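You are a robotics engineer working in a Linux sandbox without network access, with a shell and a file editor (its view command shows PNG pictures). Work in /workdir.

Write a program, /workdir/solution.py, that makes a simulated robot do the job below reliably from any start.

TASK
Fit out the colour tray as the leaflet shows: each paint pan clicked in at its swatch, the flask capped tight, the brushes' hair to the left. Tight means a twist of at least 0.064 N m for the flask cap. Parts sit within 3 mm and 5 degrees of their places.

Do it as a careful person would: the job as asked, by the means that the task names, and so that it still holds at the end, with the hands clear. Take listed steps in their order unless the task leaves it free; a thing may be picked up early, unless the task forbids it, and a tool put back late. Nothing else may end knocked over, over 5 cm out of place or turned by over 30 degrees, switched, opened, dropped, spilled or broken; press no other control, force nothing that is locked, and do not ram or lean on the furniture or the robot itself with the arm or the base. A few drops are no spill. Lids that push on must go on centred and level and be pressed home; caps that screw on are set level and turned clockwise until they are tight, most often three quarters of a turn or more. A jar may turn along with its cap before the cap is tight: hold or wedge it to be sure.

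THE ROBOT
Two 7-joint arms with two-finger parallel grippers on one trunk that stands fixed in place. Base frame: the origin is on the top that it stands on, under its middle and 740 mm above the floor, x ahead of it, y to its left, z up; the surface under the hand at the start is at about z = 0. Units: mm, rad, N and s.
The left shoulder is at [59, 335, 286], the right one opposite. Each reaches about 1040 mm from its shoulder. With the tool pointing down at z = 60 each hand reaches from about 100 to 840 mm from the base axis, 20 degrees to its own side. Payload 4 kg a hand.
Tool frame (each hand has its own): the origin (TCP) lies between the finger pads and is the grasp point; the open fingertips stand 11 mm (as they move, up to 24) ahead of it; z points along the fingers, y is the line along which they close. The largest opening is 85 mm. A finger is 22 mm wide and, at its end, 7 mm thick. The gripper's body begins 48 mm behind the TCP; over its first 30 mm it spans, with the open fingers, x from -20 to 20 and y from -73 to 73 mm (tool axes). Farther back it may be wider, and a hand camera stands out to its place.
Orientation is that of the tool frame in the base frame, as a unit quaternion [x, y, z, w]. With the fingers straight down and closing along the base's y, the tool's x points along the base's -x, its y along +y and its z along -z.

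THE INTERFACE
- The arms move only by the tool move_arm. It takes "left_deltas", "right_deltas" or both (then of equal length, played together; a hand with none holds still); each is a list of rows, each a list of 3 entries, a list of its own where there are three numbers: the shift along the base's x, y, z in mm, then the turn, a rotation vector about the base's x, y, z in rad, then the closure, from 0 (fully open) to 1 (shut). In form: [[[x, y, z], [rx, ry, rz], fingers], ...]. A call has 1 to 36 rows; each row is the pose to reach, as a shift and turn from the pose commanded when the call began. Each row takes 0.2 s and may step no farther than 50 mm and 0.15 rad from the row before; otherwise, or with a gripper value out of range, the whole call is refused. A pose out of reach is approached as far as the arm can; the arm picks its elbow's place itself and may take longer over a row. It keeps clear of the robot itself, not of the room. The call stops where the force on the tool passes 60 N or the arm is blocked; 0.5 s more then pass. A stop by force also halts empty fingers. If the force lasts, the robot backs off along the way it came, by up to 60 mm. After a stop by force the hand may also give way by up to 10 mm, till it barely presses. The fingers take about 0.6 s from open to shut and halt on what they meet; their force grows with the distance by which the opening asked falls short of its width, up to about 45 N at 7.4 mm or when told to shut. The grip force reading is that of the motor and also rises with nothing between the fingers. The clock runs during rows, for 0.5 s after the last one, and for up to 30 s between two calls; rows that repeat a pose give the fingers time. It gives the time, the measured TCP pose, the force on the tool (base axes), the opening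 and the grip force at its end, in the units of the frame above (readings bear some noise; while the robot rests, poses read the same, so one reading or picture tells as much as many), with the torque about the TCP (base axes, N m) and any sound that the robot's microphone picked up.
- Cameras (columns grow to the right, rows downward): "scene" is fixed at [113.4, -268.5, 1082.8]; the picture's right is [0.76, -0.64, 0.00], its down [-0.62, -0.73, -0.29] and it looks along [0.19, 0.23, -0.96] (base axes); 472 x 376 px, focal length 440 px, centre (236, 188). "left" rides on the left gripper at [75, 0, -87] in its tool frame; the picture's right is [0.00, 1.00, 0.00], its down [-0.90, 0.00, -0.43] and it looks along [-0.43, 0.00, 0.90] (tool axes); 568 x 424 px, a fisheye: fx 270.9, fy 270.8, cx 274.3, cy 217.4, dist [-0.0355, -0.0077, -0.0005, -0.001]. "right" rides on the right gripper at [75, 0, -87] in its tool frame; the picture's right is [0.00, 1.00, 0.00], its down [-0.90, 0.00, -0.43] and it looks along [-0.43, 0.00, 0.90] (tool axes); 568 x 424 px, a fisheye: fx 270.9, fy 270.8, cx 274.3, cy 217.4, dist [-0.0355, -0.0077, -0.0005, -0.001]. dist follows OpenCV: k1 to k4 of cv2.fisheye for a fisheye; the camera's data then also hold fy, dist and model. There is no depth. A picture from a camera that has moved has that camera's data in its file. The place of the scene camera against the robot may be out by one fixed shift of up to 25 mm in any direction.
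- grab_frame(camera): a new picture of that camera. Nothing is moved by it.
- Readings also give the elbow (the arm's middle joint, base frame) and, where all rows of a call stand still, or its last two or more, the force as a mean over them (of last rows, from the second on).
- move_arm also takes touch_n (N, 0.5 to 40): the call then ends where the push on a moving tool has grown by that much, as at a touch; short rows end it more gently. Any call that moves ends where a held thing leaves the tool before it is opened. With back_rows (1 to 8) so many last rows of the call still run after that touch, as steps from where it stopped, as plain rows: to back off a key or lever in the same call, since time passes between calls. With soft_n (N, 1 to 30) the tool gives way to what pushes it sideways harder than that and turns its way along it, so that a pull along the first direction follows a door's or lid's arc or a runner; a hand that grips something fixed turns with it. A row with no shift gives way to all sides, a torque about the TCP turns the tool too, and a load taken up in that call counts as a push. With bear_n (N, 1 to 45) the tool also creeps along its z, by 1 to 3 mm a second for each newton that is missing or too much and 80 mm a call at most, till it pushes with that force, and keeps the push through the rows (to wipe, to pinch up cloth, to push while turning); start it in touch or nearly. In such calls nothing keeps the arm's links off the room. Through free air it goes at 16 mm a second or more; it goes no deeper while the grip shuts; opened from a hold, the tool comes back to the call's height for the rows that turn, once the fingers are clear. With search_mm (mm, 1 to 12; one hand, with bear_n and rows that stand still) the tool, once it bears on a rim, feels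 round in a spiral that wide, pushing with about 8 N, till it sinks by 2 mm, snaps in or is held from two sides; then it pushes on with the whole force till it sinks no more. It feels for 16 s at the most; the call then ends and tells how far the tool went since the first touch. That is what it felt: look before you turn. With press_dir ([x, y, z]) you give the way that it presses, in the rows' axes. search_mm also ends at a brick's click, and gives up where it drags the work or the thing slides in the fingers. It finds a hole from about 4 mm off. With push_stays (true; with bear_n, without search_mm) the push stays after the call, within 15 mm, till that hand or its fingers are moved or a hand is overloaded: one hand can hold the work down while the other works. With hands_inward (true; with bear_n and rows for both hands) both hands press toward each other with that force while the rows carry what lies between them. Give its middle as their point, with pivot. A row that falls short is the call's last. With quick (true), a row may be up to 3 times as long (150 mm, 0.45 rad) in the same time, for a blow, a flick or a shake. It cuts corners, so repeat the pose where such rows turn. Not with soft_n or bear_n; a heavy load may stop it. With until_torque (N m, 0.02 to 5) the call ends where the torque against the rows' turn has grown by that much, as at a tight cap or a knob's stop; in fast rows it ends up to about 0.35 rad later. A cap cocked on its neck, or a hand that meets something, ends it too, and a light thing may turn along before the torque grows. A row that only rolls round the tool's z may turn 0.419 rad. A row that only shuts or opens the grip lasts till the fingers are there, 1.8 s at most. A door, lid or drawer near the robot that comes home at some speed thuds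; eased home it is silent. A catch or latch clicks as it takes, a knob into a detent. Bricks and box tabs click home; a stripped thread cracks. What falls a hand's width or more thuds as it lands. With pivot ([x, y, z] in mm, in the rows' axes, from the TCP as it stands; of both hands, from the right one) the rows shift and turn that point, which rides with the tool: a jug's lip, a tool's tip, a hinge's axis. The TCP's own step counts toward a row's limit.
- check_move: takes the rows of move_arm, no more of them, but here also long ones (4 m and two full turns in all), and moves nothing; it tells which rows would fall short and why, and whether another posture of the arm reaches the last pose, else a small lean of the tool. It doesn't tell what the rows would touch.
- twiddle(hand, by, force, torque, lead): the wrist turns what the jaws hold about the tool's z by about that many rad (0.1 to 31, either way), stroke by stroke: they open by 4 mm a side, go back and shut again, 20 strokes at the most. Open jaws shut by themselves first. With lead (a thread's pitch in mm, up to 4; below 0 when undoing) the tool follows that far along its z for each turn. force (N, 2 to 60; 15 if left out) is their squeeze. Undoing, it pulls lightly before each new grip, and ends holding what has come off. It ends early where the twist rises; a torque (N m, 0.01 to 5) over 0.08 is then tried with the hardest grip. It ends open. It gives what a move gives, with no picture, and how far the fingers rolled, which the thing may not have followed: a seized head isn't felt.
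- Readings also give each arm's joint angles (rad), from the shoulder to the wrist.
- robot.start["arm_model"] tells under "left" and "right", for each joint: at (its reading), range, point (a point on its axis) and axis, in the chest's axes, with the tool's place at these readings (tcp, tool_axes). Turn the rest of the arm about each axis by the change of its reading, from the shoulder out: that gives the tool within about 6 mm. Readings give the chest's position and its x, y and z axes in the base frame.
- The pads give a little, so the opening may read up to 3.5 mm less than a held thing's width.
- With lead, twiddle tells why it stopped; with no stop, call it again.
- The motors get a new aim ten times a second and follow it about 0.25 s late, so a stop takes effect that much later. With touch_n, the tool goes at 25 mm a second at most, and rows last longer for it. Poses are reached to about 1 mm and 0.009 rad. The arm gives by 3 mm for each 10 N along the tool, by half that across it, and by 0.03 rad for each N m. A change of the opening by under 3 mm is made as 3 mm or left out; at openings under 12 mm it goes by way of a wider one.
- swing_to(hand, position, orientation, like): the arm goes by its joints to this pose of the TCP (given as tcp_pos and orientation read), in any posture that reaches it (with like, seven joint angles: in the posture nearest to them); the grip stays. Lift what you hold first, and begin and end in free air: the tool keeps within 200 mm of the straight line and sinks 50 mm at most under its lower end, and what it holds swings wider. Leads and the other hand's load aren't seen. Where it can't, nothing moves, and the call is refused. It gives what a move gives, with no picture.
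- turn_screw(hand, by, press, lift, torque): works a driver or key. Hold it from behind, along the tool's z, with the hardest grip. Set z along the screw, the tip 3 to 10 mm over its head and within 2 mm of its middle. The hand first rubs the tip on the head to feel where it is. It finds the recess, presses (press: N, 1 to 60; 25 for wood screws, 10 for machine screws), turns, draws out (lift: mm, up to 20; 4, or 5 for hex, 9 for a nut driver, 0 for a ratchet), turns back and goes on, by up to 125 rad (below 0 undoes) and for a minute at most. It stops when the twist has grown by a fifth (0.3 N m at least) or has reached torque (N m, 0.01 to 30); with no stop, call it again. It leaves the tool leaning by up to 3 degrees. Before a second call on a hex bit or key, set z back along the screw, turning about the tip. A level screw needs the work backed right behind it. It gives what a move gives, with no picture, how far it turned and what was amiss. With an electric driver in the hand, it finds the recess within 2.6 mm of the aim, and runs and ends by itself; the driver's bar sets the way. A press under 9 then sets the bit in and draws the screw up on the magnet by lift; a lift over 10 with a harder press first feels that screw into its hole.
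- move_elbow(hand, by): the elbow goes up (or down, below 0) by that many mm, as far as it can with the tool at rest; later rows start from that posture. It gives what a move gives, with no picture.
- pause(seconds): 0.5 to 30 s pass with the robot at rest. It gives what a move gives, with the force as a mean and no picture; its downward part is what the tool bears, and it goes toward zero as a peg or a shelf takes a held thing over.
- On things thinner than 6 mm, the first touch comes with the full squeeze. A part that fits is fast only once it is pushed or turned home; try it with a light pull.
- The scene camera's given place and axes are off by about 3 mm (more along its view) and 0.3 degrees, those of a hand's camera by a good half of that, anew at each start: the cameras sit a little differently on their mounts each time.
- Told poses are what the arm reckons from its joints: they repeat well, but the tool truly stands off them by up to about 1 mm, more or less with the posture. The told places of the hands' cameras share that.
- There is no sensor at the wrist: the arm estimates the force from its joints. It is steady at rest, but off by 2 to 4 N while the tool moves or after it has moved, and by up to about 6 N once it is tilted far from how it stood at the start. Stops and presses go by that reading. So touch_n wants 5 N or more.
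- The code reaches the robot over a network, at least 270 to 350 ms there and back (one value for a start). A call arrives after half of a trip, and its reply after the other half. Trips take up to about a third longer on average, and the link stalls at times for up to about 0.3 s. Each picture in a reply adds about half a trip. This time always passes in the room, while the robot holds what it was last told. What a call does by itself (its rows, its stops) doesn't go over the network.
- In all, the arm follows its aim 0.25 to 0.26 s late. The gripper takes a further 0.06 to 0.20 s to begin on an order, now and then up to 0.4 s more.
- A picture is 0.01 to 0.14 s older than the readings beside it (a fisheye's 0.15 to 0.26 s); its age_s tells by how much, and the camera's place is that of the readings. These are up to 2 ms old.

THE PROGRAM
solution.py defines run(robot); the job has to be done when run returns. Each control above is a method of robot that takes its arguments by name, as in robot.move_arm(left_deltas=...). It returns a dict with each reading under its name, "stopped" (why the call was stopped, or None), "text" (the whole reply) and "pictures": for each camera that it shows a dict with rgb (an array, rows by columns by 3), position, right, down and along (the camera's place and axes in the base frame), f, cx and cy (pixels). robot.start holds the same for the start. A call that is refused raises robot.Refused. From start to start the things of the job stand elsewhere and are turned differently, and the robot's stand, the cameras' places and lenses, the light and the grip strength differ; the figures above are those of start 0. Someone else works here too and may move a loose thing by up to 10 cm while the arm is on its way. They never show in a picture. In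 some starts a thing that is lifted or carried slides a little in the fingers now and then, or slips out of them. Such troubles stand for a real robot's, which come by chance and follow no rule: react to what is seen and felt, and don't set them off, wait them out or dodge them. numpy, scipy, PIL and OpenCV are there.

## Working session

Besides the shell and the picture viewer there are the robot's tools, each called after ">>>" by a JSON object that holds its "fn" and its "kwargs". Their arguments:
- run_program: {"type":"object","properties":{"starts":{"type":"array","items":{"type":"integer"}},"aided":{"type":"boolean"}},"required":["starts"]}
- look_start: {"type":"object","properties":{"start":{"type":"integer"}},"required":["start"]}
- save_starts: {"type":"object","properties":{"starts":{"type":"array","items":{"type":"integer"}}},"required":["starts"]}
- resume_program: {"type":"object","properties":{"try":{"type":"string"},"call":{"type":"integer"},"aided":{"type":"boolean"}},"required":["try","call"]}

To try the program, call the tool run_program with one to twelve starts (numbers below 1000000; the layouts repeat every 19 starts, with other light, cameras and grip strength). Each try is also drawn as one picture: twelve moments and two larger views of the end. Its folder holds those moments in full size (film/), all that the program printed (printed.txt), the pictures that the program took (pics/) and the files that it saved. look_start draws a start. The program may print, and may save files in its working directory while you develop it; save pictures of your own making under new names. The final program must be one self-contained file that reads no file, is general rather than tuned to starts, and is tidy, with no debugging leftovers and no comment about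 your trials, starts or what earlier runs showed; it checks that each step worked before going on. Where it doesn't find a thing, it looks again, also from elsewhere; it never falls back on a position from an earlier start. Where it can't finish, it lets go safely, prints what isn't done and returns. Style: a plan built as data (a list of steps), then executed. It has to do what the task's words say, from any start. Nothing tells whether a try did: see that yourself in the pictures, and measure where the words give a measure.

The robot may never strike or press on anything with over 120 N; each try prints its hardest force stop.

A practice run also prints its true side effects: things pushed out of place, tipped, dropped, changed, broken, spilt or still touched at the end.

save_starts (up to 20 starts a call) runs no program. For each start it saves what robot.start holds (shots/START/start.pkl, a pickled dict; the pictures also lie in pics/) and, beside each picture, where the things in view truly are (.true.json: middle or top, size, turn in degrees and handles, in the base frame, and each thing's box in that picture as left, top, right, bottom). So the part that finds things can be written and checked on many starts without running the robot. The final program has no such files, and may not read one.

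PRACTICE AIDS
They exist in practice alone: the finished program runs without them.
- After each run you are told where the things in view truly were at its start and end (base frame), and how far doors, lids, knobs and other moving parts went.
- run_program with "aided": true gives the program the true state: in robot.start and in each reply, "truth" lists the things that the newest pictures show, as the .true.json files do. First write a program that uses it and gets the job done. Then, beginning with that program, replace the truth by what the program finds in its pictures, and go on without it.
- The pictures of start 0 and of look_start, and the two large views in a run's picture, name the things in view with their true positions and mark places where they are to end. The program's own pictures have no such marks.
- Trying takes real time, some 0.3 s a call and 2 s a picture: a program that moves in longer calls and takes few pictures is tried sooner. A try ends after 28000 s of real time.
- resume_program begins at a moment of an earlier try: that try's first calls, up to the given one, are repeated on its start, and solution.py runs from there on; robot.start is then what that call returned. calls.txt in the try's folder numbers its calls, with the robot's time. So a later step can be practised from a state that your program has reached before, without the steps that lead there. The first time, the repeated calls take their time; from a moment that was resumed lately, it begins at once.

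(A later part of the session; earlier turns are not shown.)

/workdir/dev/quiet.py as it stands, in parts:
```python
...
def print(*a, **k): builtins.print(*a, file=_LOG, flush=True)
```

View /workdir/v/a.png

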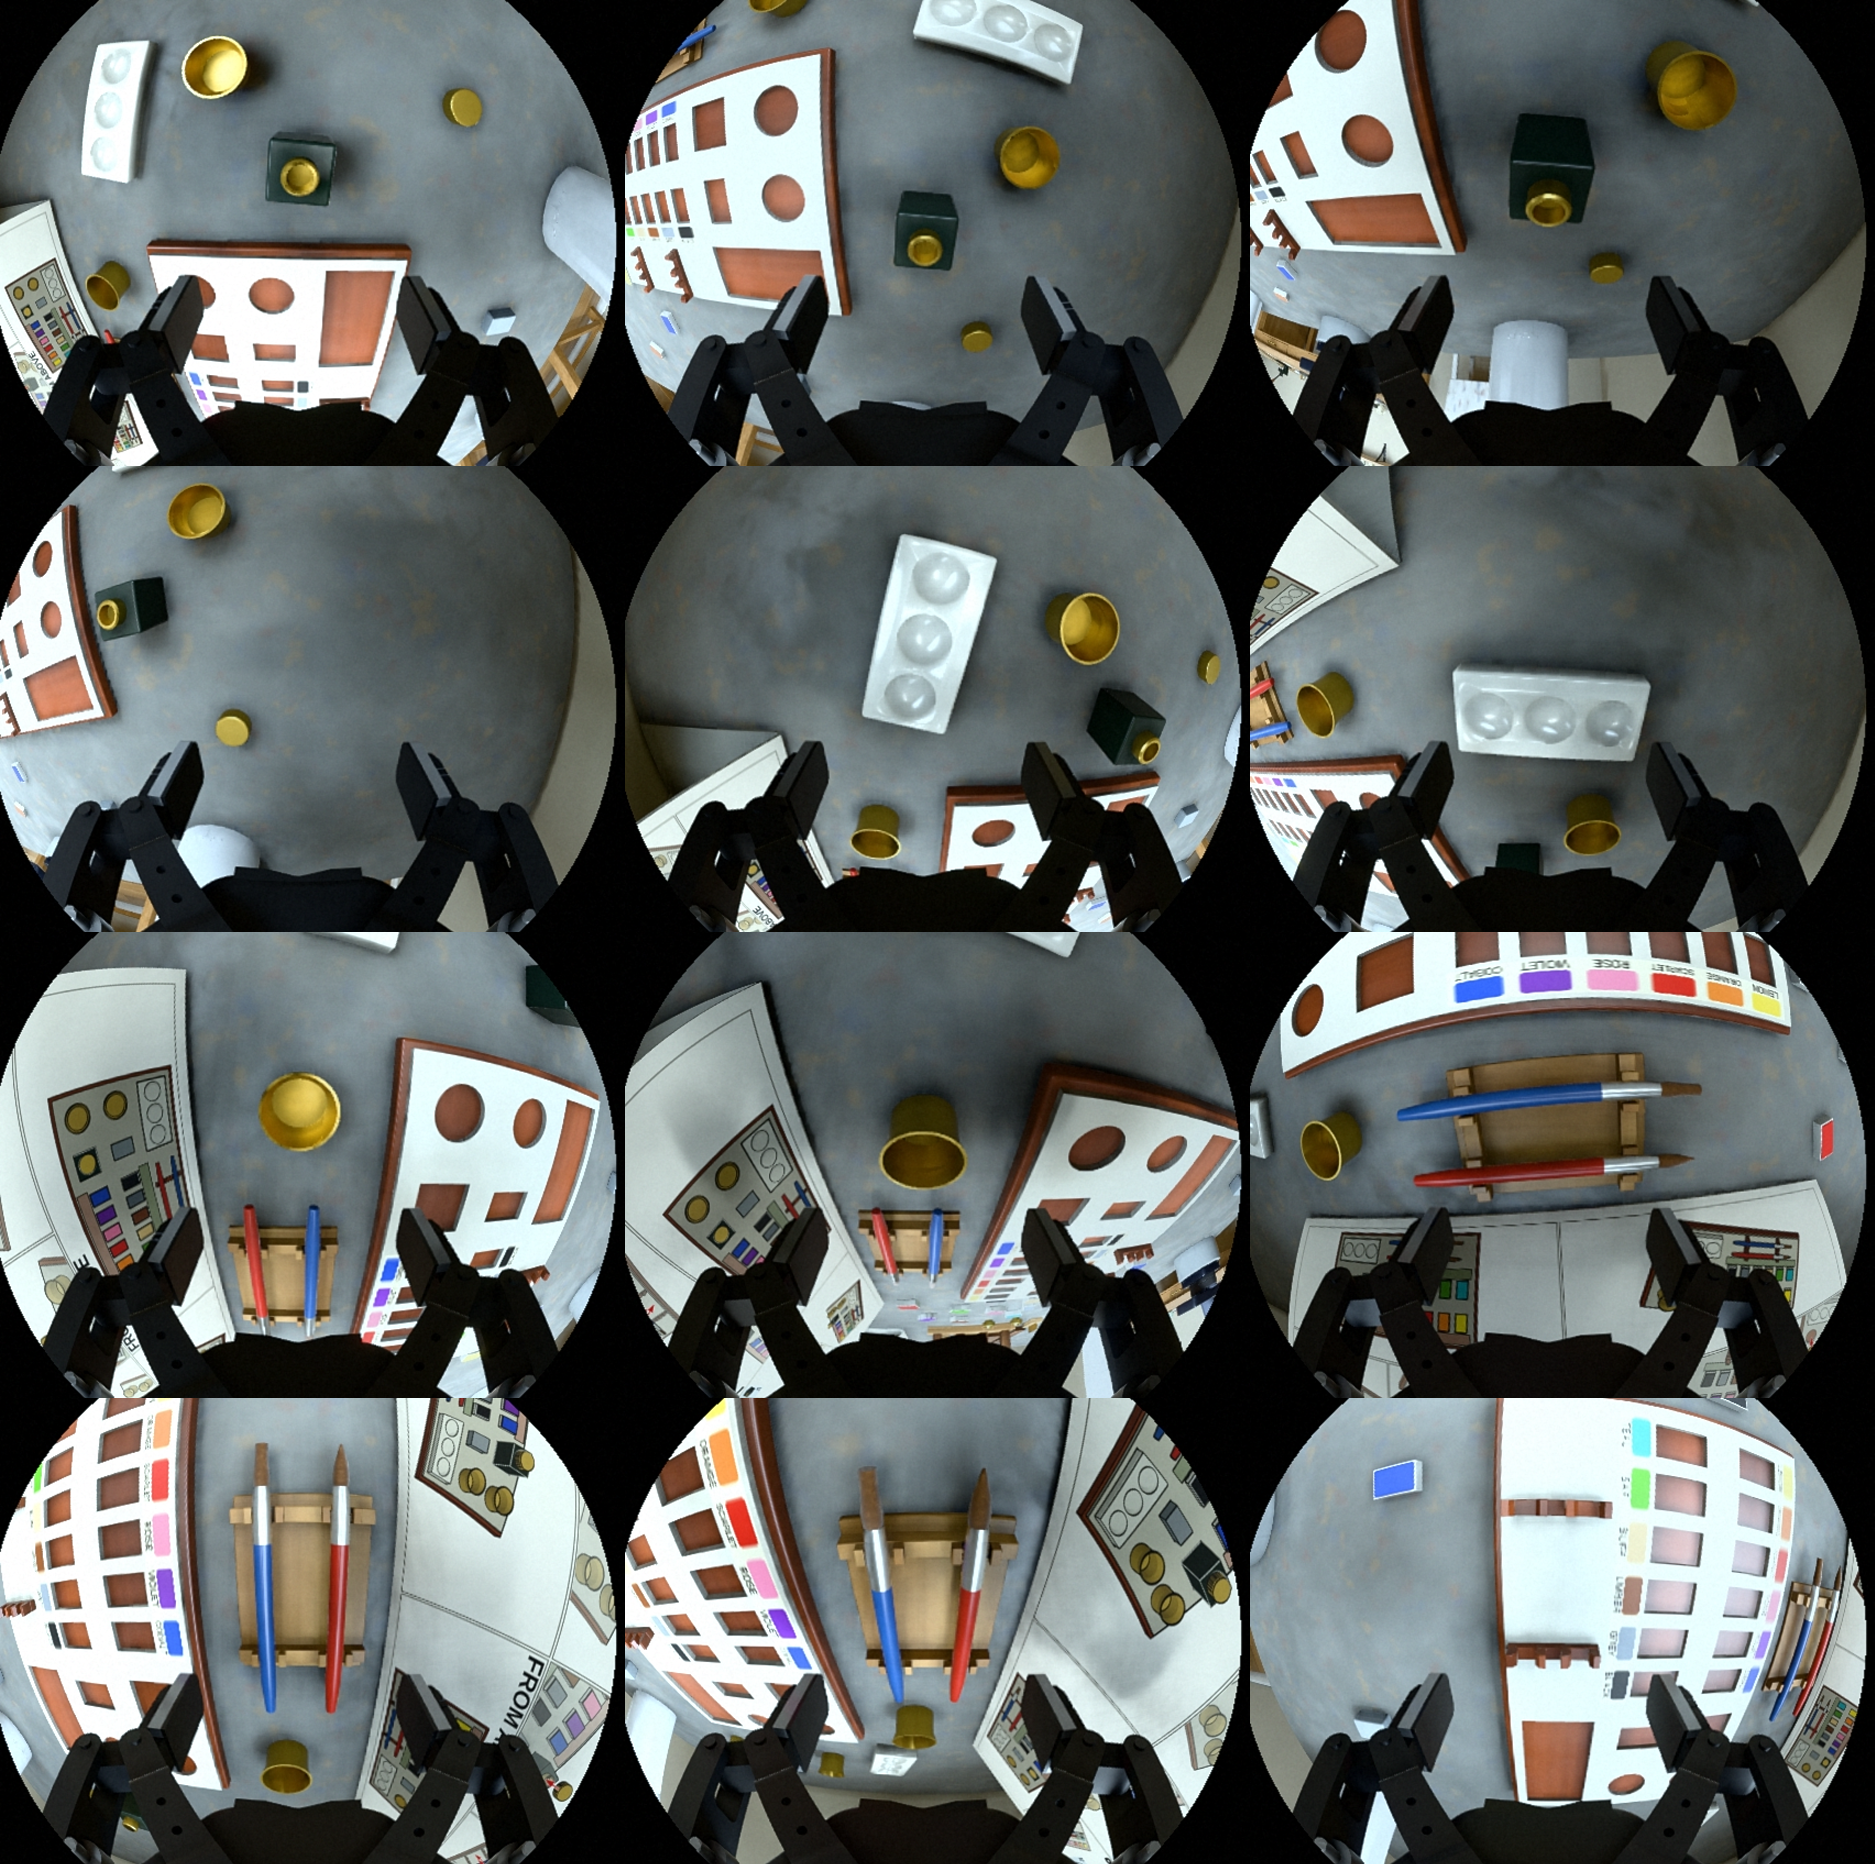

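View /workdir/v/b.png

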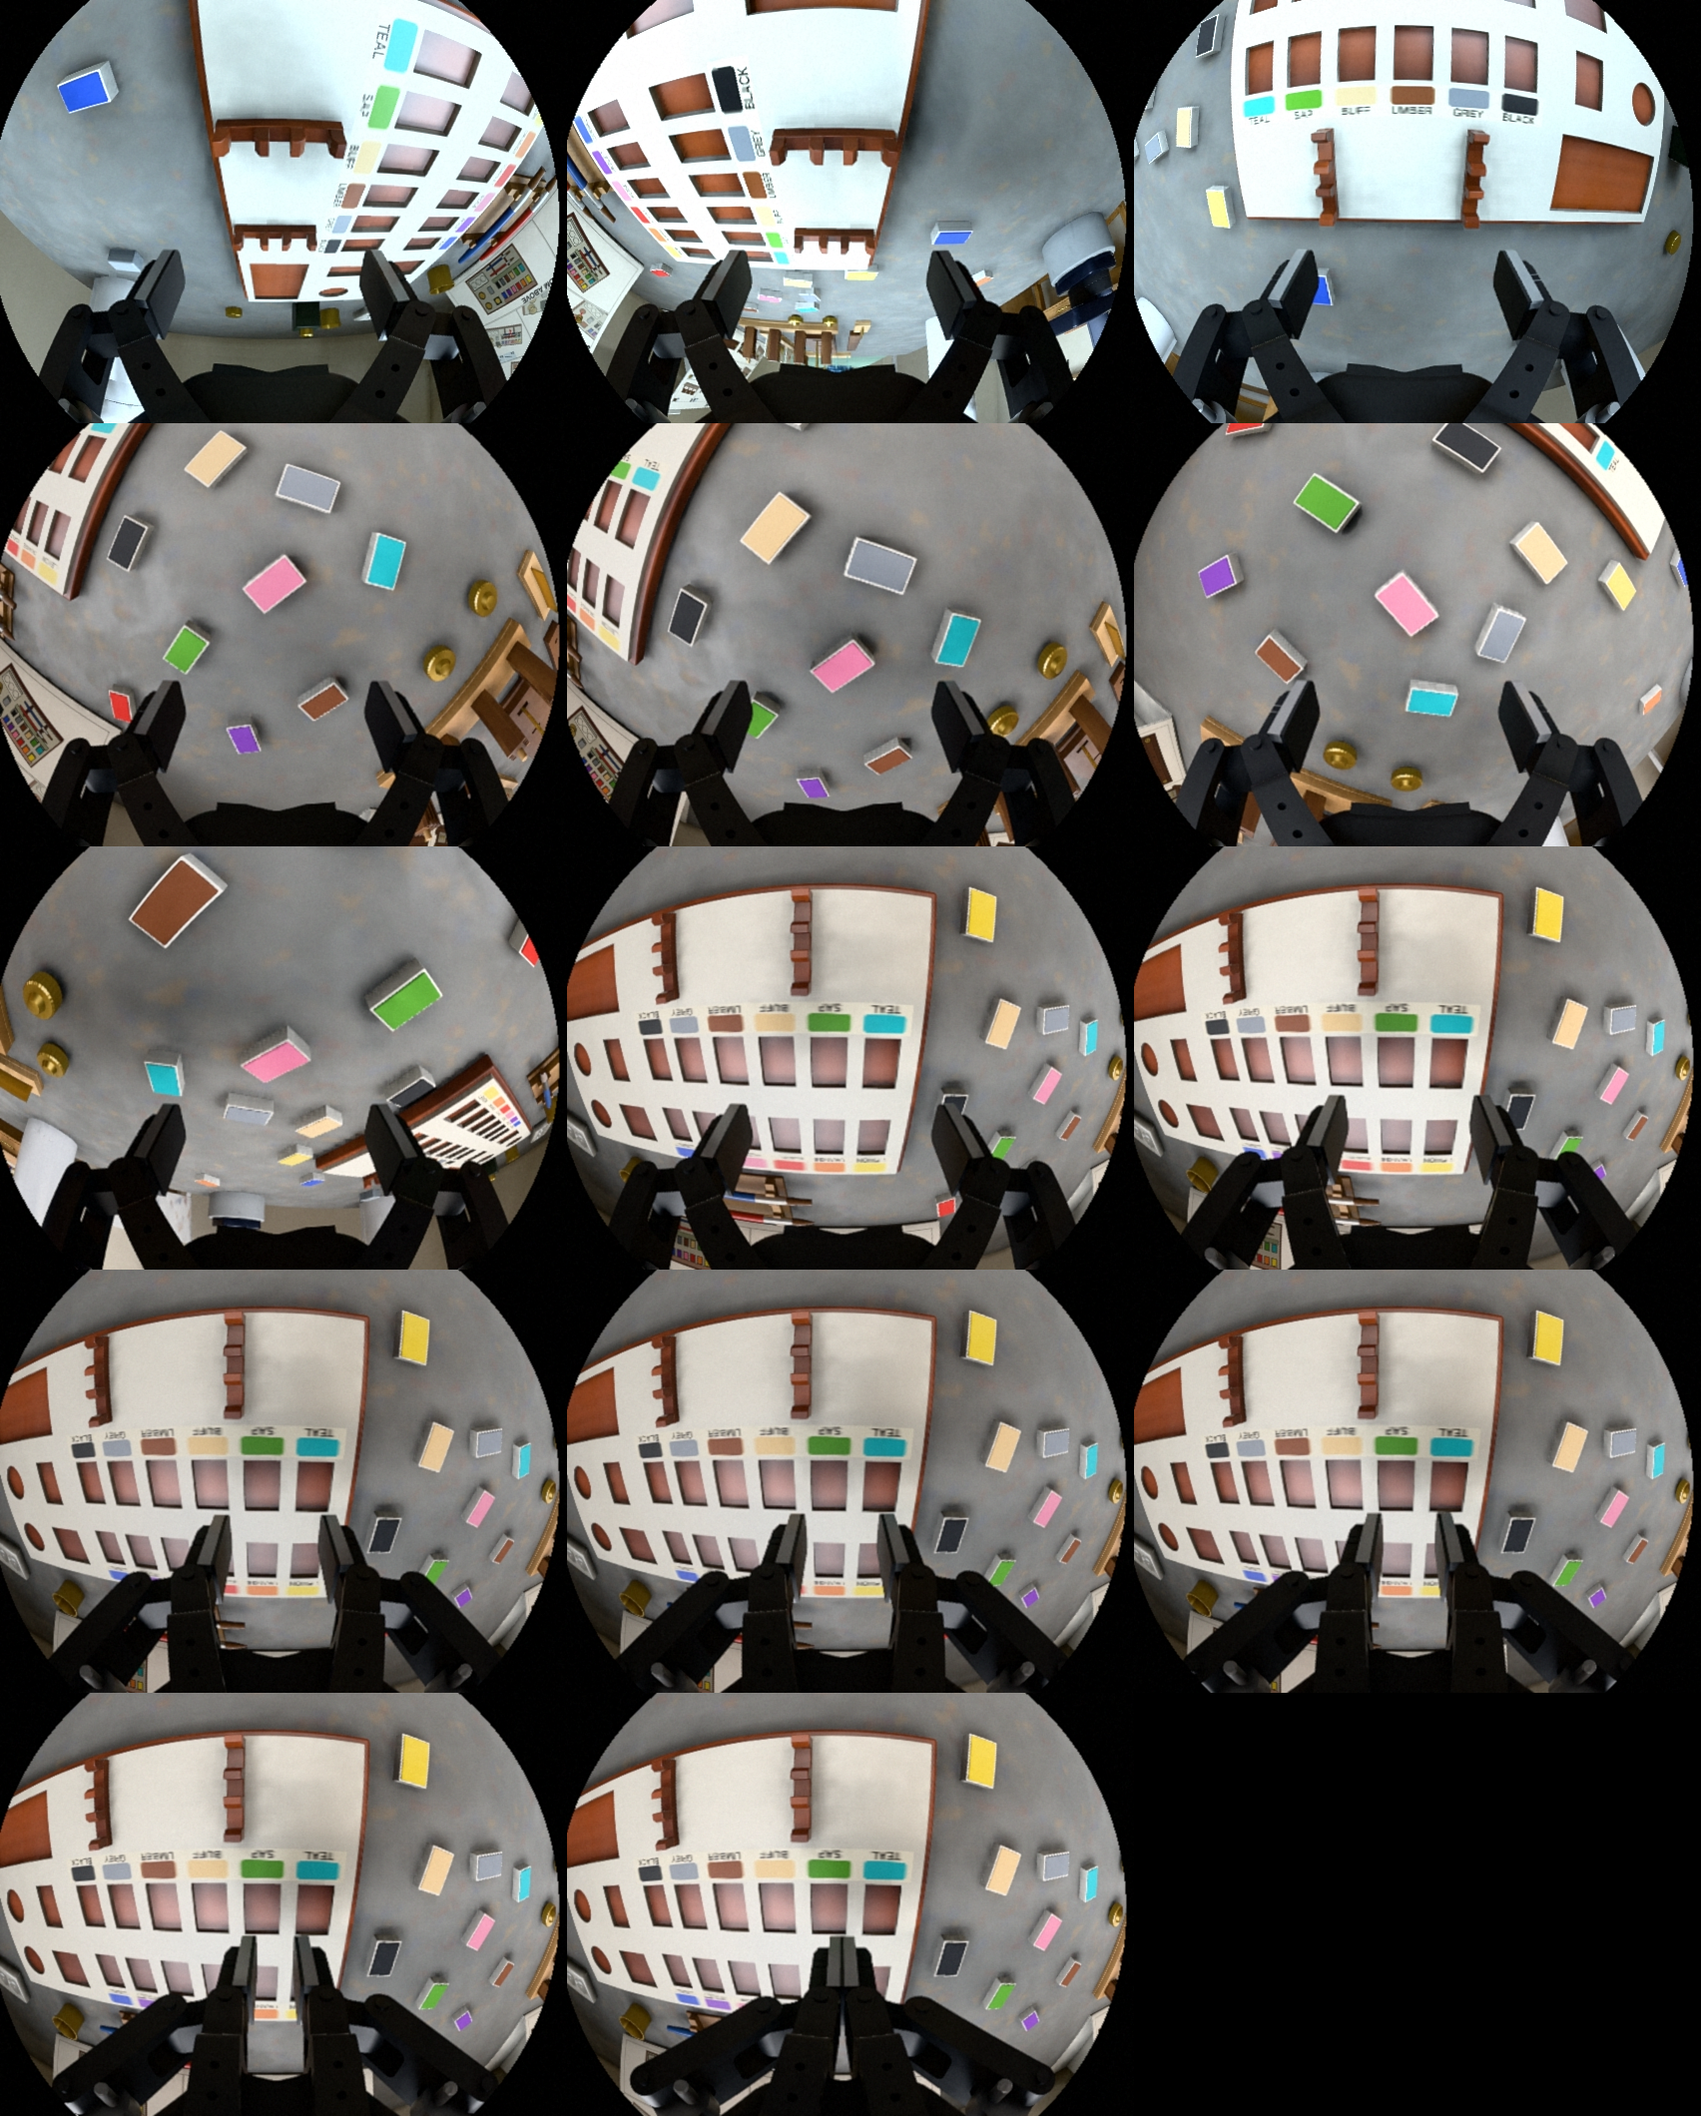

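```bash
cd /workdir; rm v/a.png v/b.png; python3 dev/m1.py && python3 -c "
from tools import *
a=cv2.imread('v/a.png'); b=cv2.imread('v/b.png'); print(a.shape,b.shape)"
```

```text
(770, 1680, 3) (980, 1190, 3)
```

View /workdir/v/a.png

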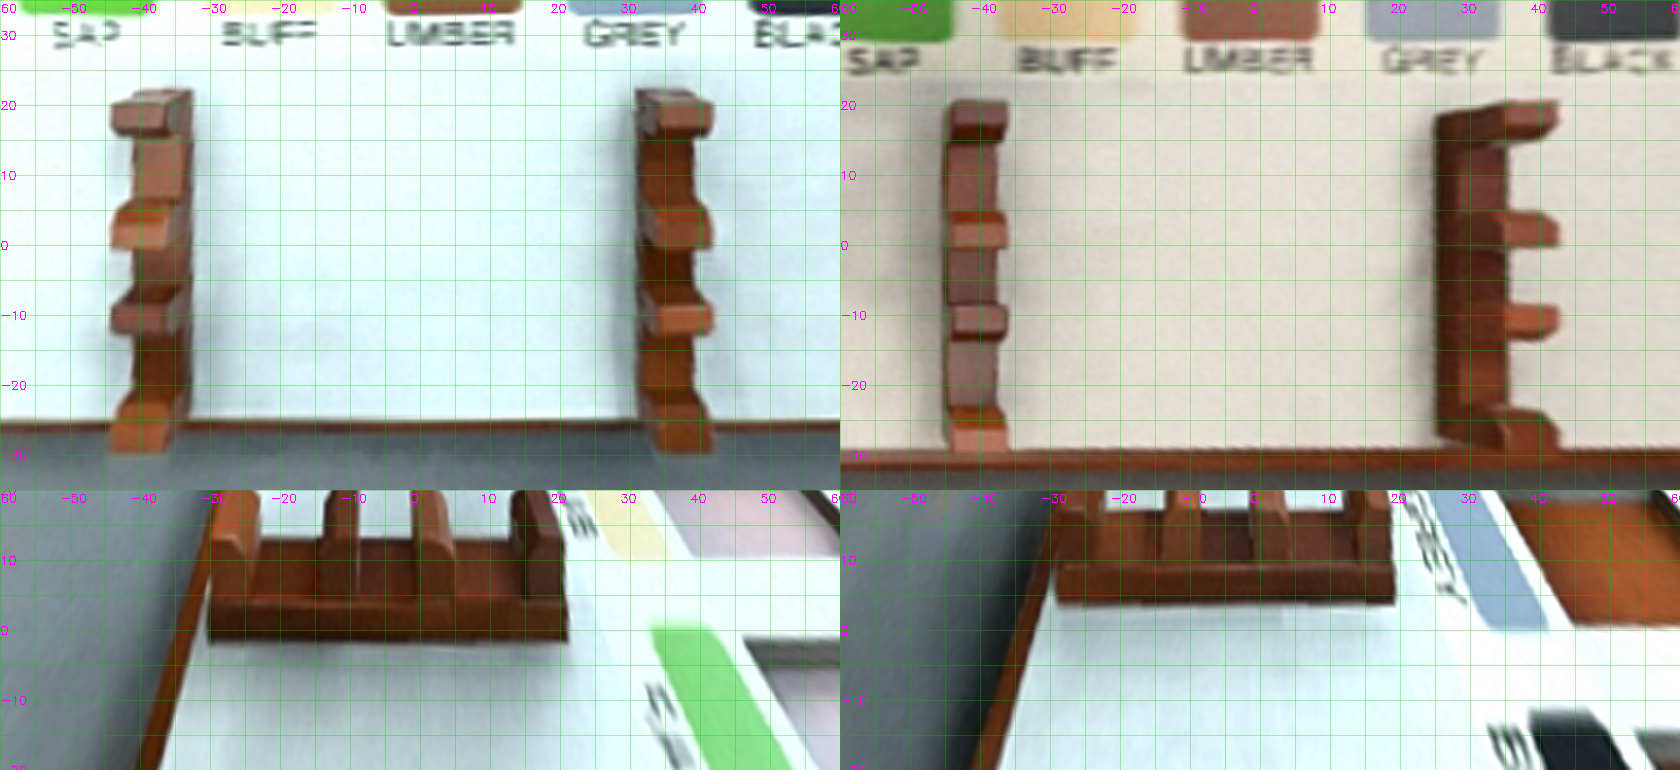

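View /workdir/v/b.png

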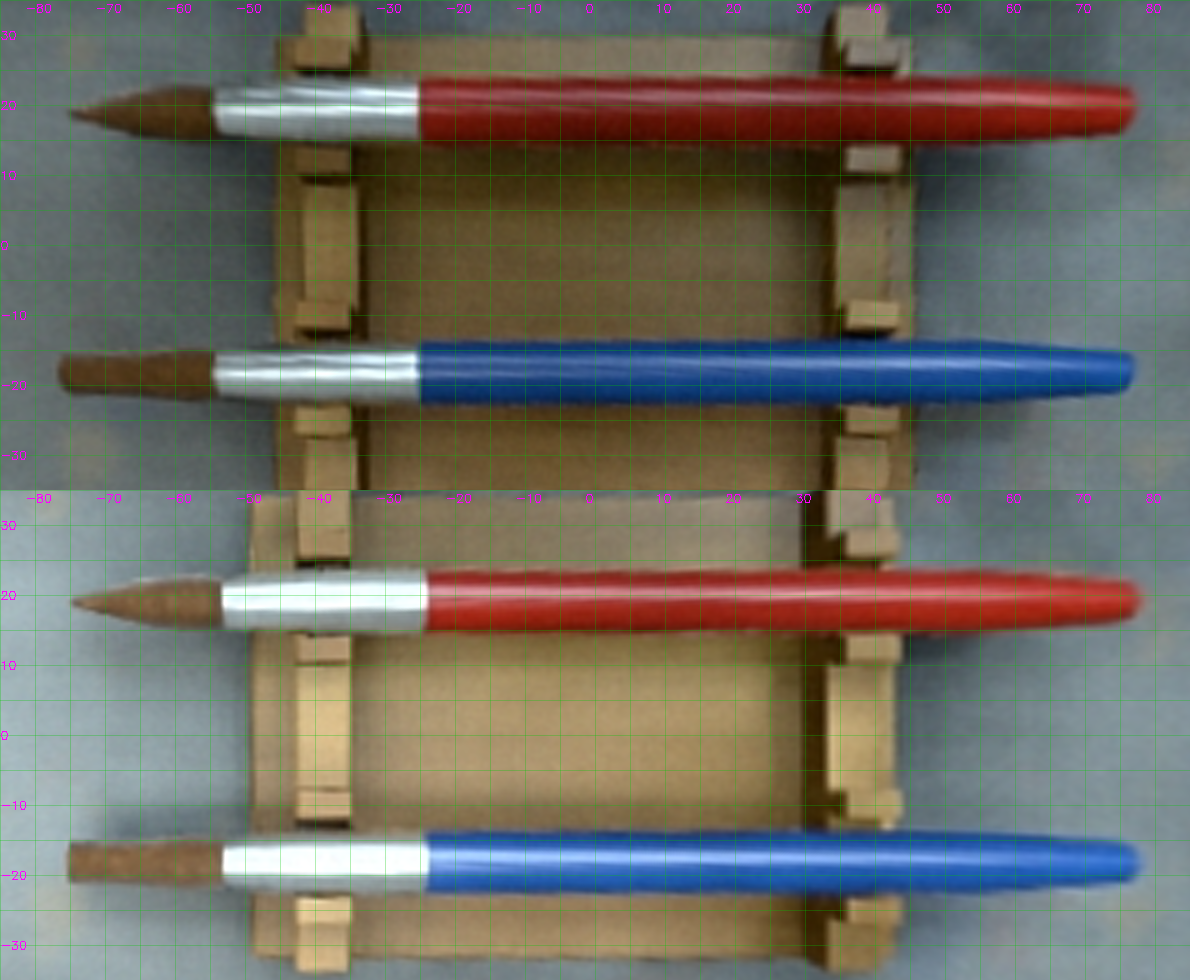

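```bash
cd /workdir && ls && cat dev/base1.py && cat dev/quiet.py && cat tools.py
```

```text
ba009.pkl
dev
pics
runs
shots
solution.py
start0
tools.py
v
import numpy as np, cv2, pickle, math, time
from scipy.spatial.transform import Rotation as Rot
DEG = math.pi / 180
DOWN = Rot.from_quat([0, 1, 0, 0])
SHOULDER = {'left': np.array([60., 330, 286]), 'right': np.array([60., -330, 286])}
def tool_rot(yaw, lean=(0, 0)):
    return Rot.from_rotvec([lean[0], lean[1], 0]) * Rot.from_rotvec([0, 0, yaw]) * DOWN
def split(r):
    z = r.apply([0, 0, 1.]); ax = np.cross([0, 0, -1.], z); s = np.linalg.norm(ax)
    lean = ax * (math.atan2(s, -z[2]) / s if s > 1e-9 else 0)
    x = (Rot.from_rotvec(-lean) * r).apply([-1., 0, 0])
    return math.atan2(x[1], x[0]), lean[:2]
def turn2(v, a): return np.array([v[0] * math.cos(a) - v[1] * math.sin(a), v[0] * math.sin(a) + v[1] * math.cos(a)])
class Arm:
    def __init__(s, robot, side):
        s.robot, s.side = robot, side; s.sh = SHOULDER[side]; s.sg = 1 if side == 'left' else -1
        s.take(robot.start); s.cp, s.cr = s.p.copy(), s.r
        s.grip = 0.0
    def take(s, r):
        s.last = r; s.q = np.array(r[s.side + '_joint angles']); s.w = r[s.side + '_gripper_width']; s.F = np.array(r[s.side + '_force'])
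        s.p = np.array(r[s.side + '_tcp_pos'], float); s.r = Rot.from_quat(r[s.side + '_orientation'])
    def swivel(s):
        w = s.p - 309.5 * s.r.apply([0, 0, 1.]) - s.sh; e = np.array(s.last[s.side + '_elbow']) - s.sh
        w /= np.linalg.norm(w); lat = np.cross([0, 0, 1.], w); lat /= np.linalg.norm(lat); up = np.cross(w, lat)
        return math.degrees(math.atan2(e @ lat, e @ up))
    def polar(s, p, r, near=math.pi):
        d = p[:2] - s.sh[:2]; az = math.atan2(d[1], d[0]); yaw, lean = split(r)
        return np.array([np.hypot(*d), az, p[2], near + (yaw - az - near + math.pi) % (2 * math.pi) - math.pi, *turn2(lean, -az)])
    def unpolar(s, c):
        return np.array([s.sh[0] + c[0] * math.cos(c[1]), s.sh[1] + c[0] * math.sin(c[1]), c[2]]), tool_rot(c[1] + c[3], turn2(c[4:], c[1]))
    def run(s, poses, grip=None, **kw):
        g = s.grip if grip is None else grip
        for i in range(0, len(poses), 36):
            rows = [[list(p - s.cp), list((r * s.cr.inv()).as_rotvec()), g] for p, r in poses[i:i + 36]]
            res = s.robot.move_arm(**{s.side + '_deltas': rows}, **kw); s.take(res); s.grip = g
            p, r = poses[i:i + 36][-1]
            short = 'out of reach' in res['text']
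            if res['stopped'] or short: s.cp, s.cr = s.p.copy(), s.r; break
            s.cp, s.cr = p, r
        extra = [l for l in res['text'].split('\n') if not l.startswith(('left_', 'right_', 'chest', 'time_s')) and 'joints allow' not in l]
        print('%6.1f' % res['time_s'], s.side, np.round(poses[-1][0], 1), '->', s.p, 'w', s.w, 'F', s.F, 'q', np.round(s.q, 2), 'sw %.0f' % s.swivel(), res['stopped'] or '', extra or '')
        return res
    def swing(s, p, r, **kw):
        a = s.polar(s.cp, s.cr, math.pi - s.sg * s.q[6]); b = s.polar(np.array(p, float), r)
        n = 1
        while True:
            ps = [s.unpolar(a + (b - a) * k / n) for k in range(n + 1)]
            if all(np.linalg.norm(u[0] - v[0]) < 48 and (u[1] * v[1].inv()).magnitude() < .145 for u, v in zip(ps, ps[1:])): break
            n += 1
        return s.run(ps[1:] + ps[-1:], **kw)
    def go(s, p=None, r=None, step=45, turn=0.14, hold=0, **kw):
        p = s.cp if p is None else np.array(p, float); r = s.cr if r is None else r
        d = p - s.cp; rv = (r * s.cr.inv()).as_rotvec()
        n = max(1, int(math.ceil(max(np.linalg.norm(d) / step, np.linalg.norm(rv) / turn))))
        ps = [(s.cp + d * k / n, Rot.from_rotvec(rv * k / n) * s.cr) for k in range(1, n + 1)]
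        return s.run(ps + [ps[-1]] * hold, **kw)
    def look(s):
        return s.robot.grab_frame(camera=s.side)['pictures'][s.side]
    def view(s, az, r, z, psi, tilt):
        az = -s.sg * az * DEG; psi = (180 + s.sg * (psi - 180)) * DEG
        p, R = s.unpolar([r, az, z, psi, 0, 0])
        return p, R * Rot.from_rotvec([0, -tilt * DEG, 0])
import builtins
_LOG = open('log.txt', 'w')
def print(*a, **k): builtins.print(*a, file=_LOG, flush=True)
import cv2, numpy as np, json, pickle, glob
def up(p,s,out,box=None):
    im=cv2.imread(p)
    if box: im=im[box[1]:box[3],box[0]:box[2]]
    cv2.imwrite(out,cv2.resize(im,None,fx=s,fy=s,interpolation=cv2.INTER_CUBIC))
def mont(ps,cols,out,s=1.0):
    ims=[cv2.imread(p) if isinstance(p,str) else p for p in ps]
    ims=[cv2.resize(i,None,fx=s,fy=s,interpolation=cv2.INTER_CUBIC if s>1 else cv2.INTER_AREA) for i in ims]
    h=max(i.shape[0] for i in ims); w=max(i.shape[1] for i in ims)
    rows=(len(ims)+cols-1)//cols
    M=np.zeros((rows*h,cols*w,3),np.uint8)
    for k,i in enumerate(ims): M[k//cols*h:k//cols*h+i.shape[0],k%cols*w:k%cols*w+i.shape[1]]=i
    cv2.imwrite(out,M)
def loadpic(p):
    d=json.load(open(p.replace('.png','.json'))); d['rgb']=cv2.imread(p)[:,:,::-1].copy(); return d
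def project(pic,P):
    R=np.array([pic['right'],pic['down'],pic['along']]); q=(np.asarray(P,float)-np.array(pic['position']))@R.T
    if 'dist' in pic:
        r=np.hypot(q[...,0],q[...,1])+1e-9; th=np.arctan2(r,q[...,2]); k=pic['dist']; t2=th*th
        td=th*(1+t2*(k[0]+t2*(k[1]+t2*(k[2]+t2*k[3]))))
        return np.stack([pic['cx']+pic['f']*td*q[...,0]/r,pic['cy']+pic['fy']*td*q[...,1]/r],-1)
    return np.stack([pic['cx']+pic['f']*q[...,0]/q[...,2],pic['cy']+pic['f']*q[...,1]/q[...,2]],-1)
def ortho(pic,c,yaw,z,w,h,s):
    a=np.radians(yaw); X,Y=np.meshgrid((np.arange(int(w*s))+.5)/s-w/2,h/2-(np.arange(int(h*s))+.5)/s)
    P=np.stack([c[0]+X*np.cos(a)-Y*np.sin(a),c[1]+X*np.sin(a)+Y*np.cos(a),np.full_like(X,z)],-1)
    uv=project(pic,P).astype(np.float32)
    return cv2.remap(pic['rgb'],uv[...,0],uv[...,1],cv2.INTER_CUBIC)
def grid(im,w,h,s,step=10):
    im=im.copy()
    for x in range(-int(w/2//step)*step,int(w/2)+1,step):
        u=int((x+w/2)*s); ov=im.copy(); cv2.line(ov,(u,0),(u,im.shape[0]),(0,160,0),1); im=cv2.addWeighted(ov,.35,im,.65,0)
        if x%20==0: cv2.putText(im,str(x),(u-10,12),0,.4,(0,255,255),1)
    for y in range(-int(h/2//step)*step,int(h/2)+1,step):
        v=int((h/2-y)*s); ov=im.copy(); cv2.line(ov,(0,v),(im.shape[1],v),(0,160,0),1); im=cv2.addWeighted(ov,.35,im,.65,0)
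        if y%20==0: cv2.putText(im,str(y),(0,v+4),0,.4,(0,255,255),1)
    return im
def ray(pic,uv):
    uv=np.asarray(uv,float); R=np.array([pic['right'],pic['down'],pic['along']])
    x=(uv[...,0]-pic['cx'])/pic['f']; y=(uv[...,1]-pic['cy'])/pic.get('fy',pic['f'])
    if 'dist' in pic:
        td=np.hypot(x,y)+1e-12; th=td.copy(); k=pic['dist']
        for _ in range(12):
            t2=th*th; th=td/(1+t2*(k[0]+t2*(k[1]+t2*(k[2]+t2*k[3]))))
        d=np.stack([np.sin(th)*x/td,np.sin(th)*y/td,np.cos(th)],-1)
    else: d=np.stack([x,y,np.ones_like(x)],-1)
    return d@R
def hit(pic,uv,z=0):
    d=ray(pic,uv); c=np.array(pic['position']); return c+d*((z-c[2])/d[...,2])[...,None]
def tri(obs):
    A=np.zeros((3,3)); b=np.zeros(3)
    for pic,uv in obs:
        d=ray(pic,uv); d/=np.linalg.norm(d); M=np.eye(3)-np.outer(d,d); A+=M; b+=M@np.array(pic['position'])
    return np.linalg.solve(A,b)
```

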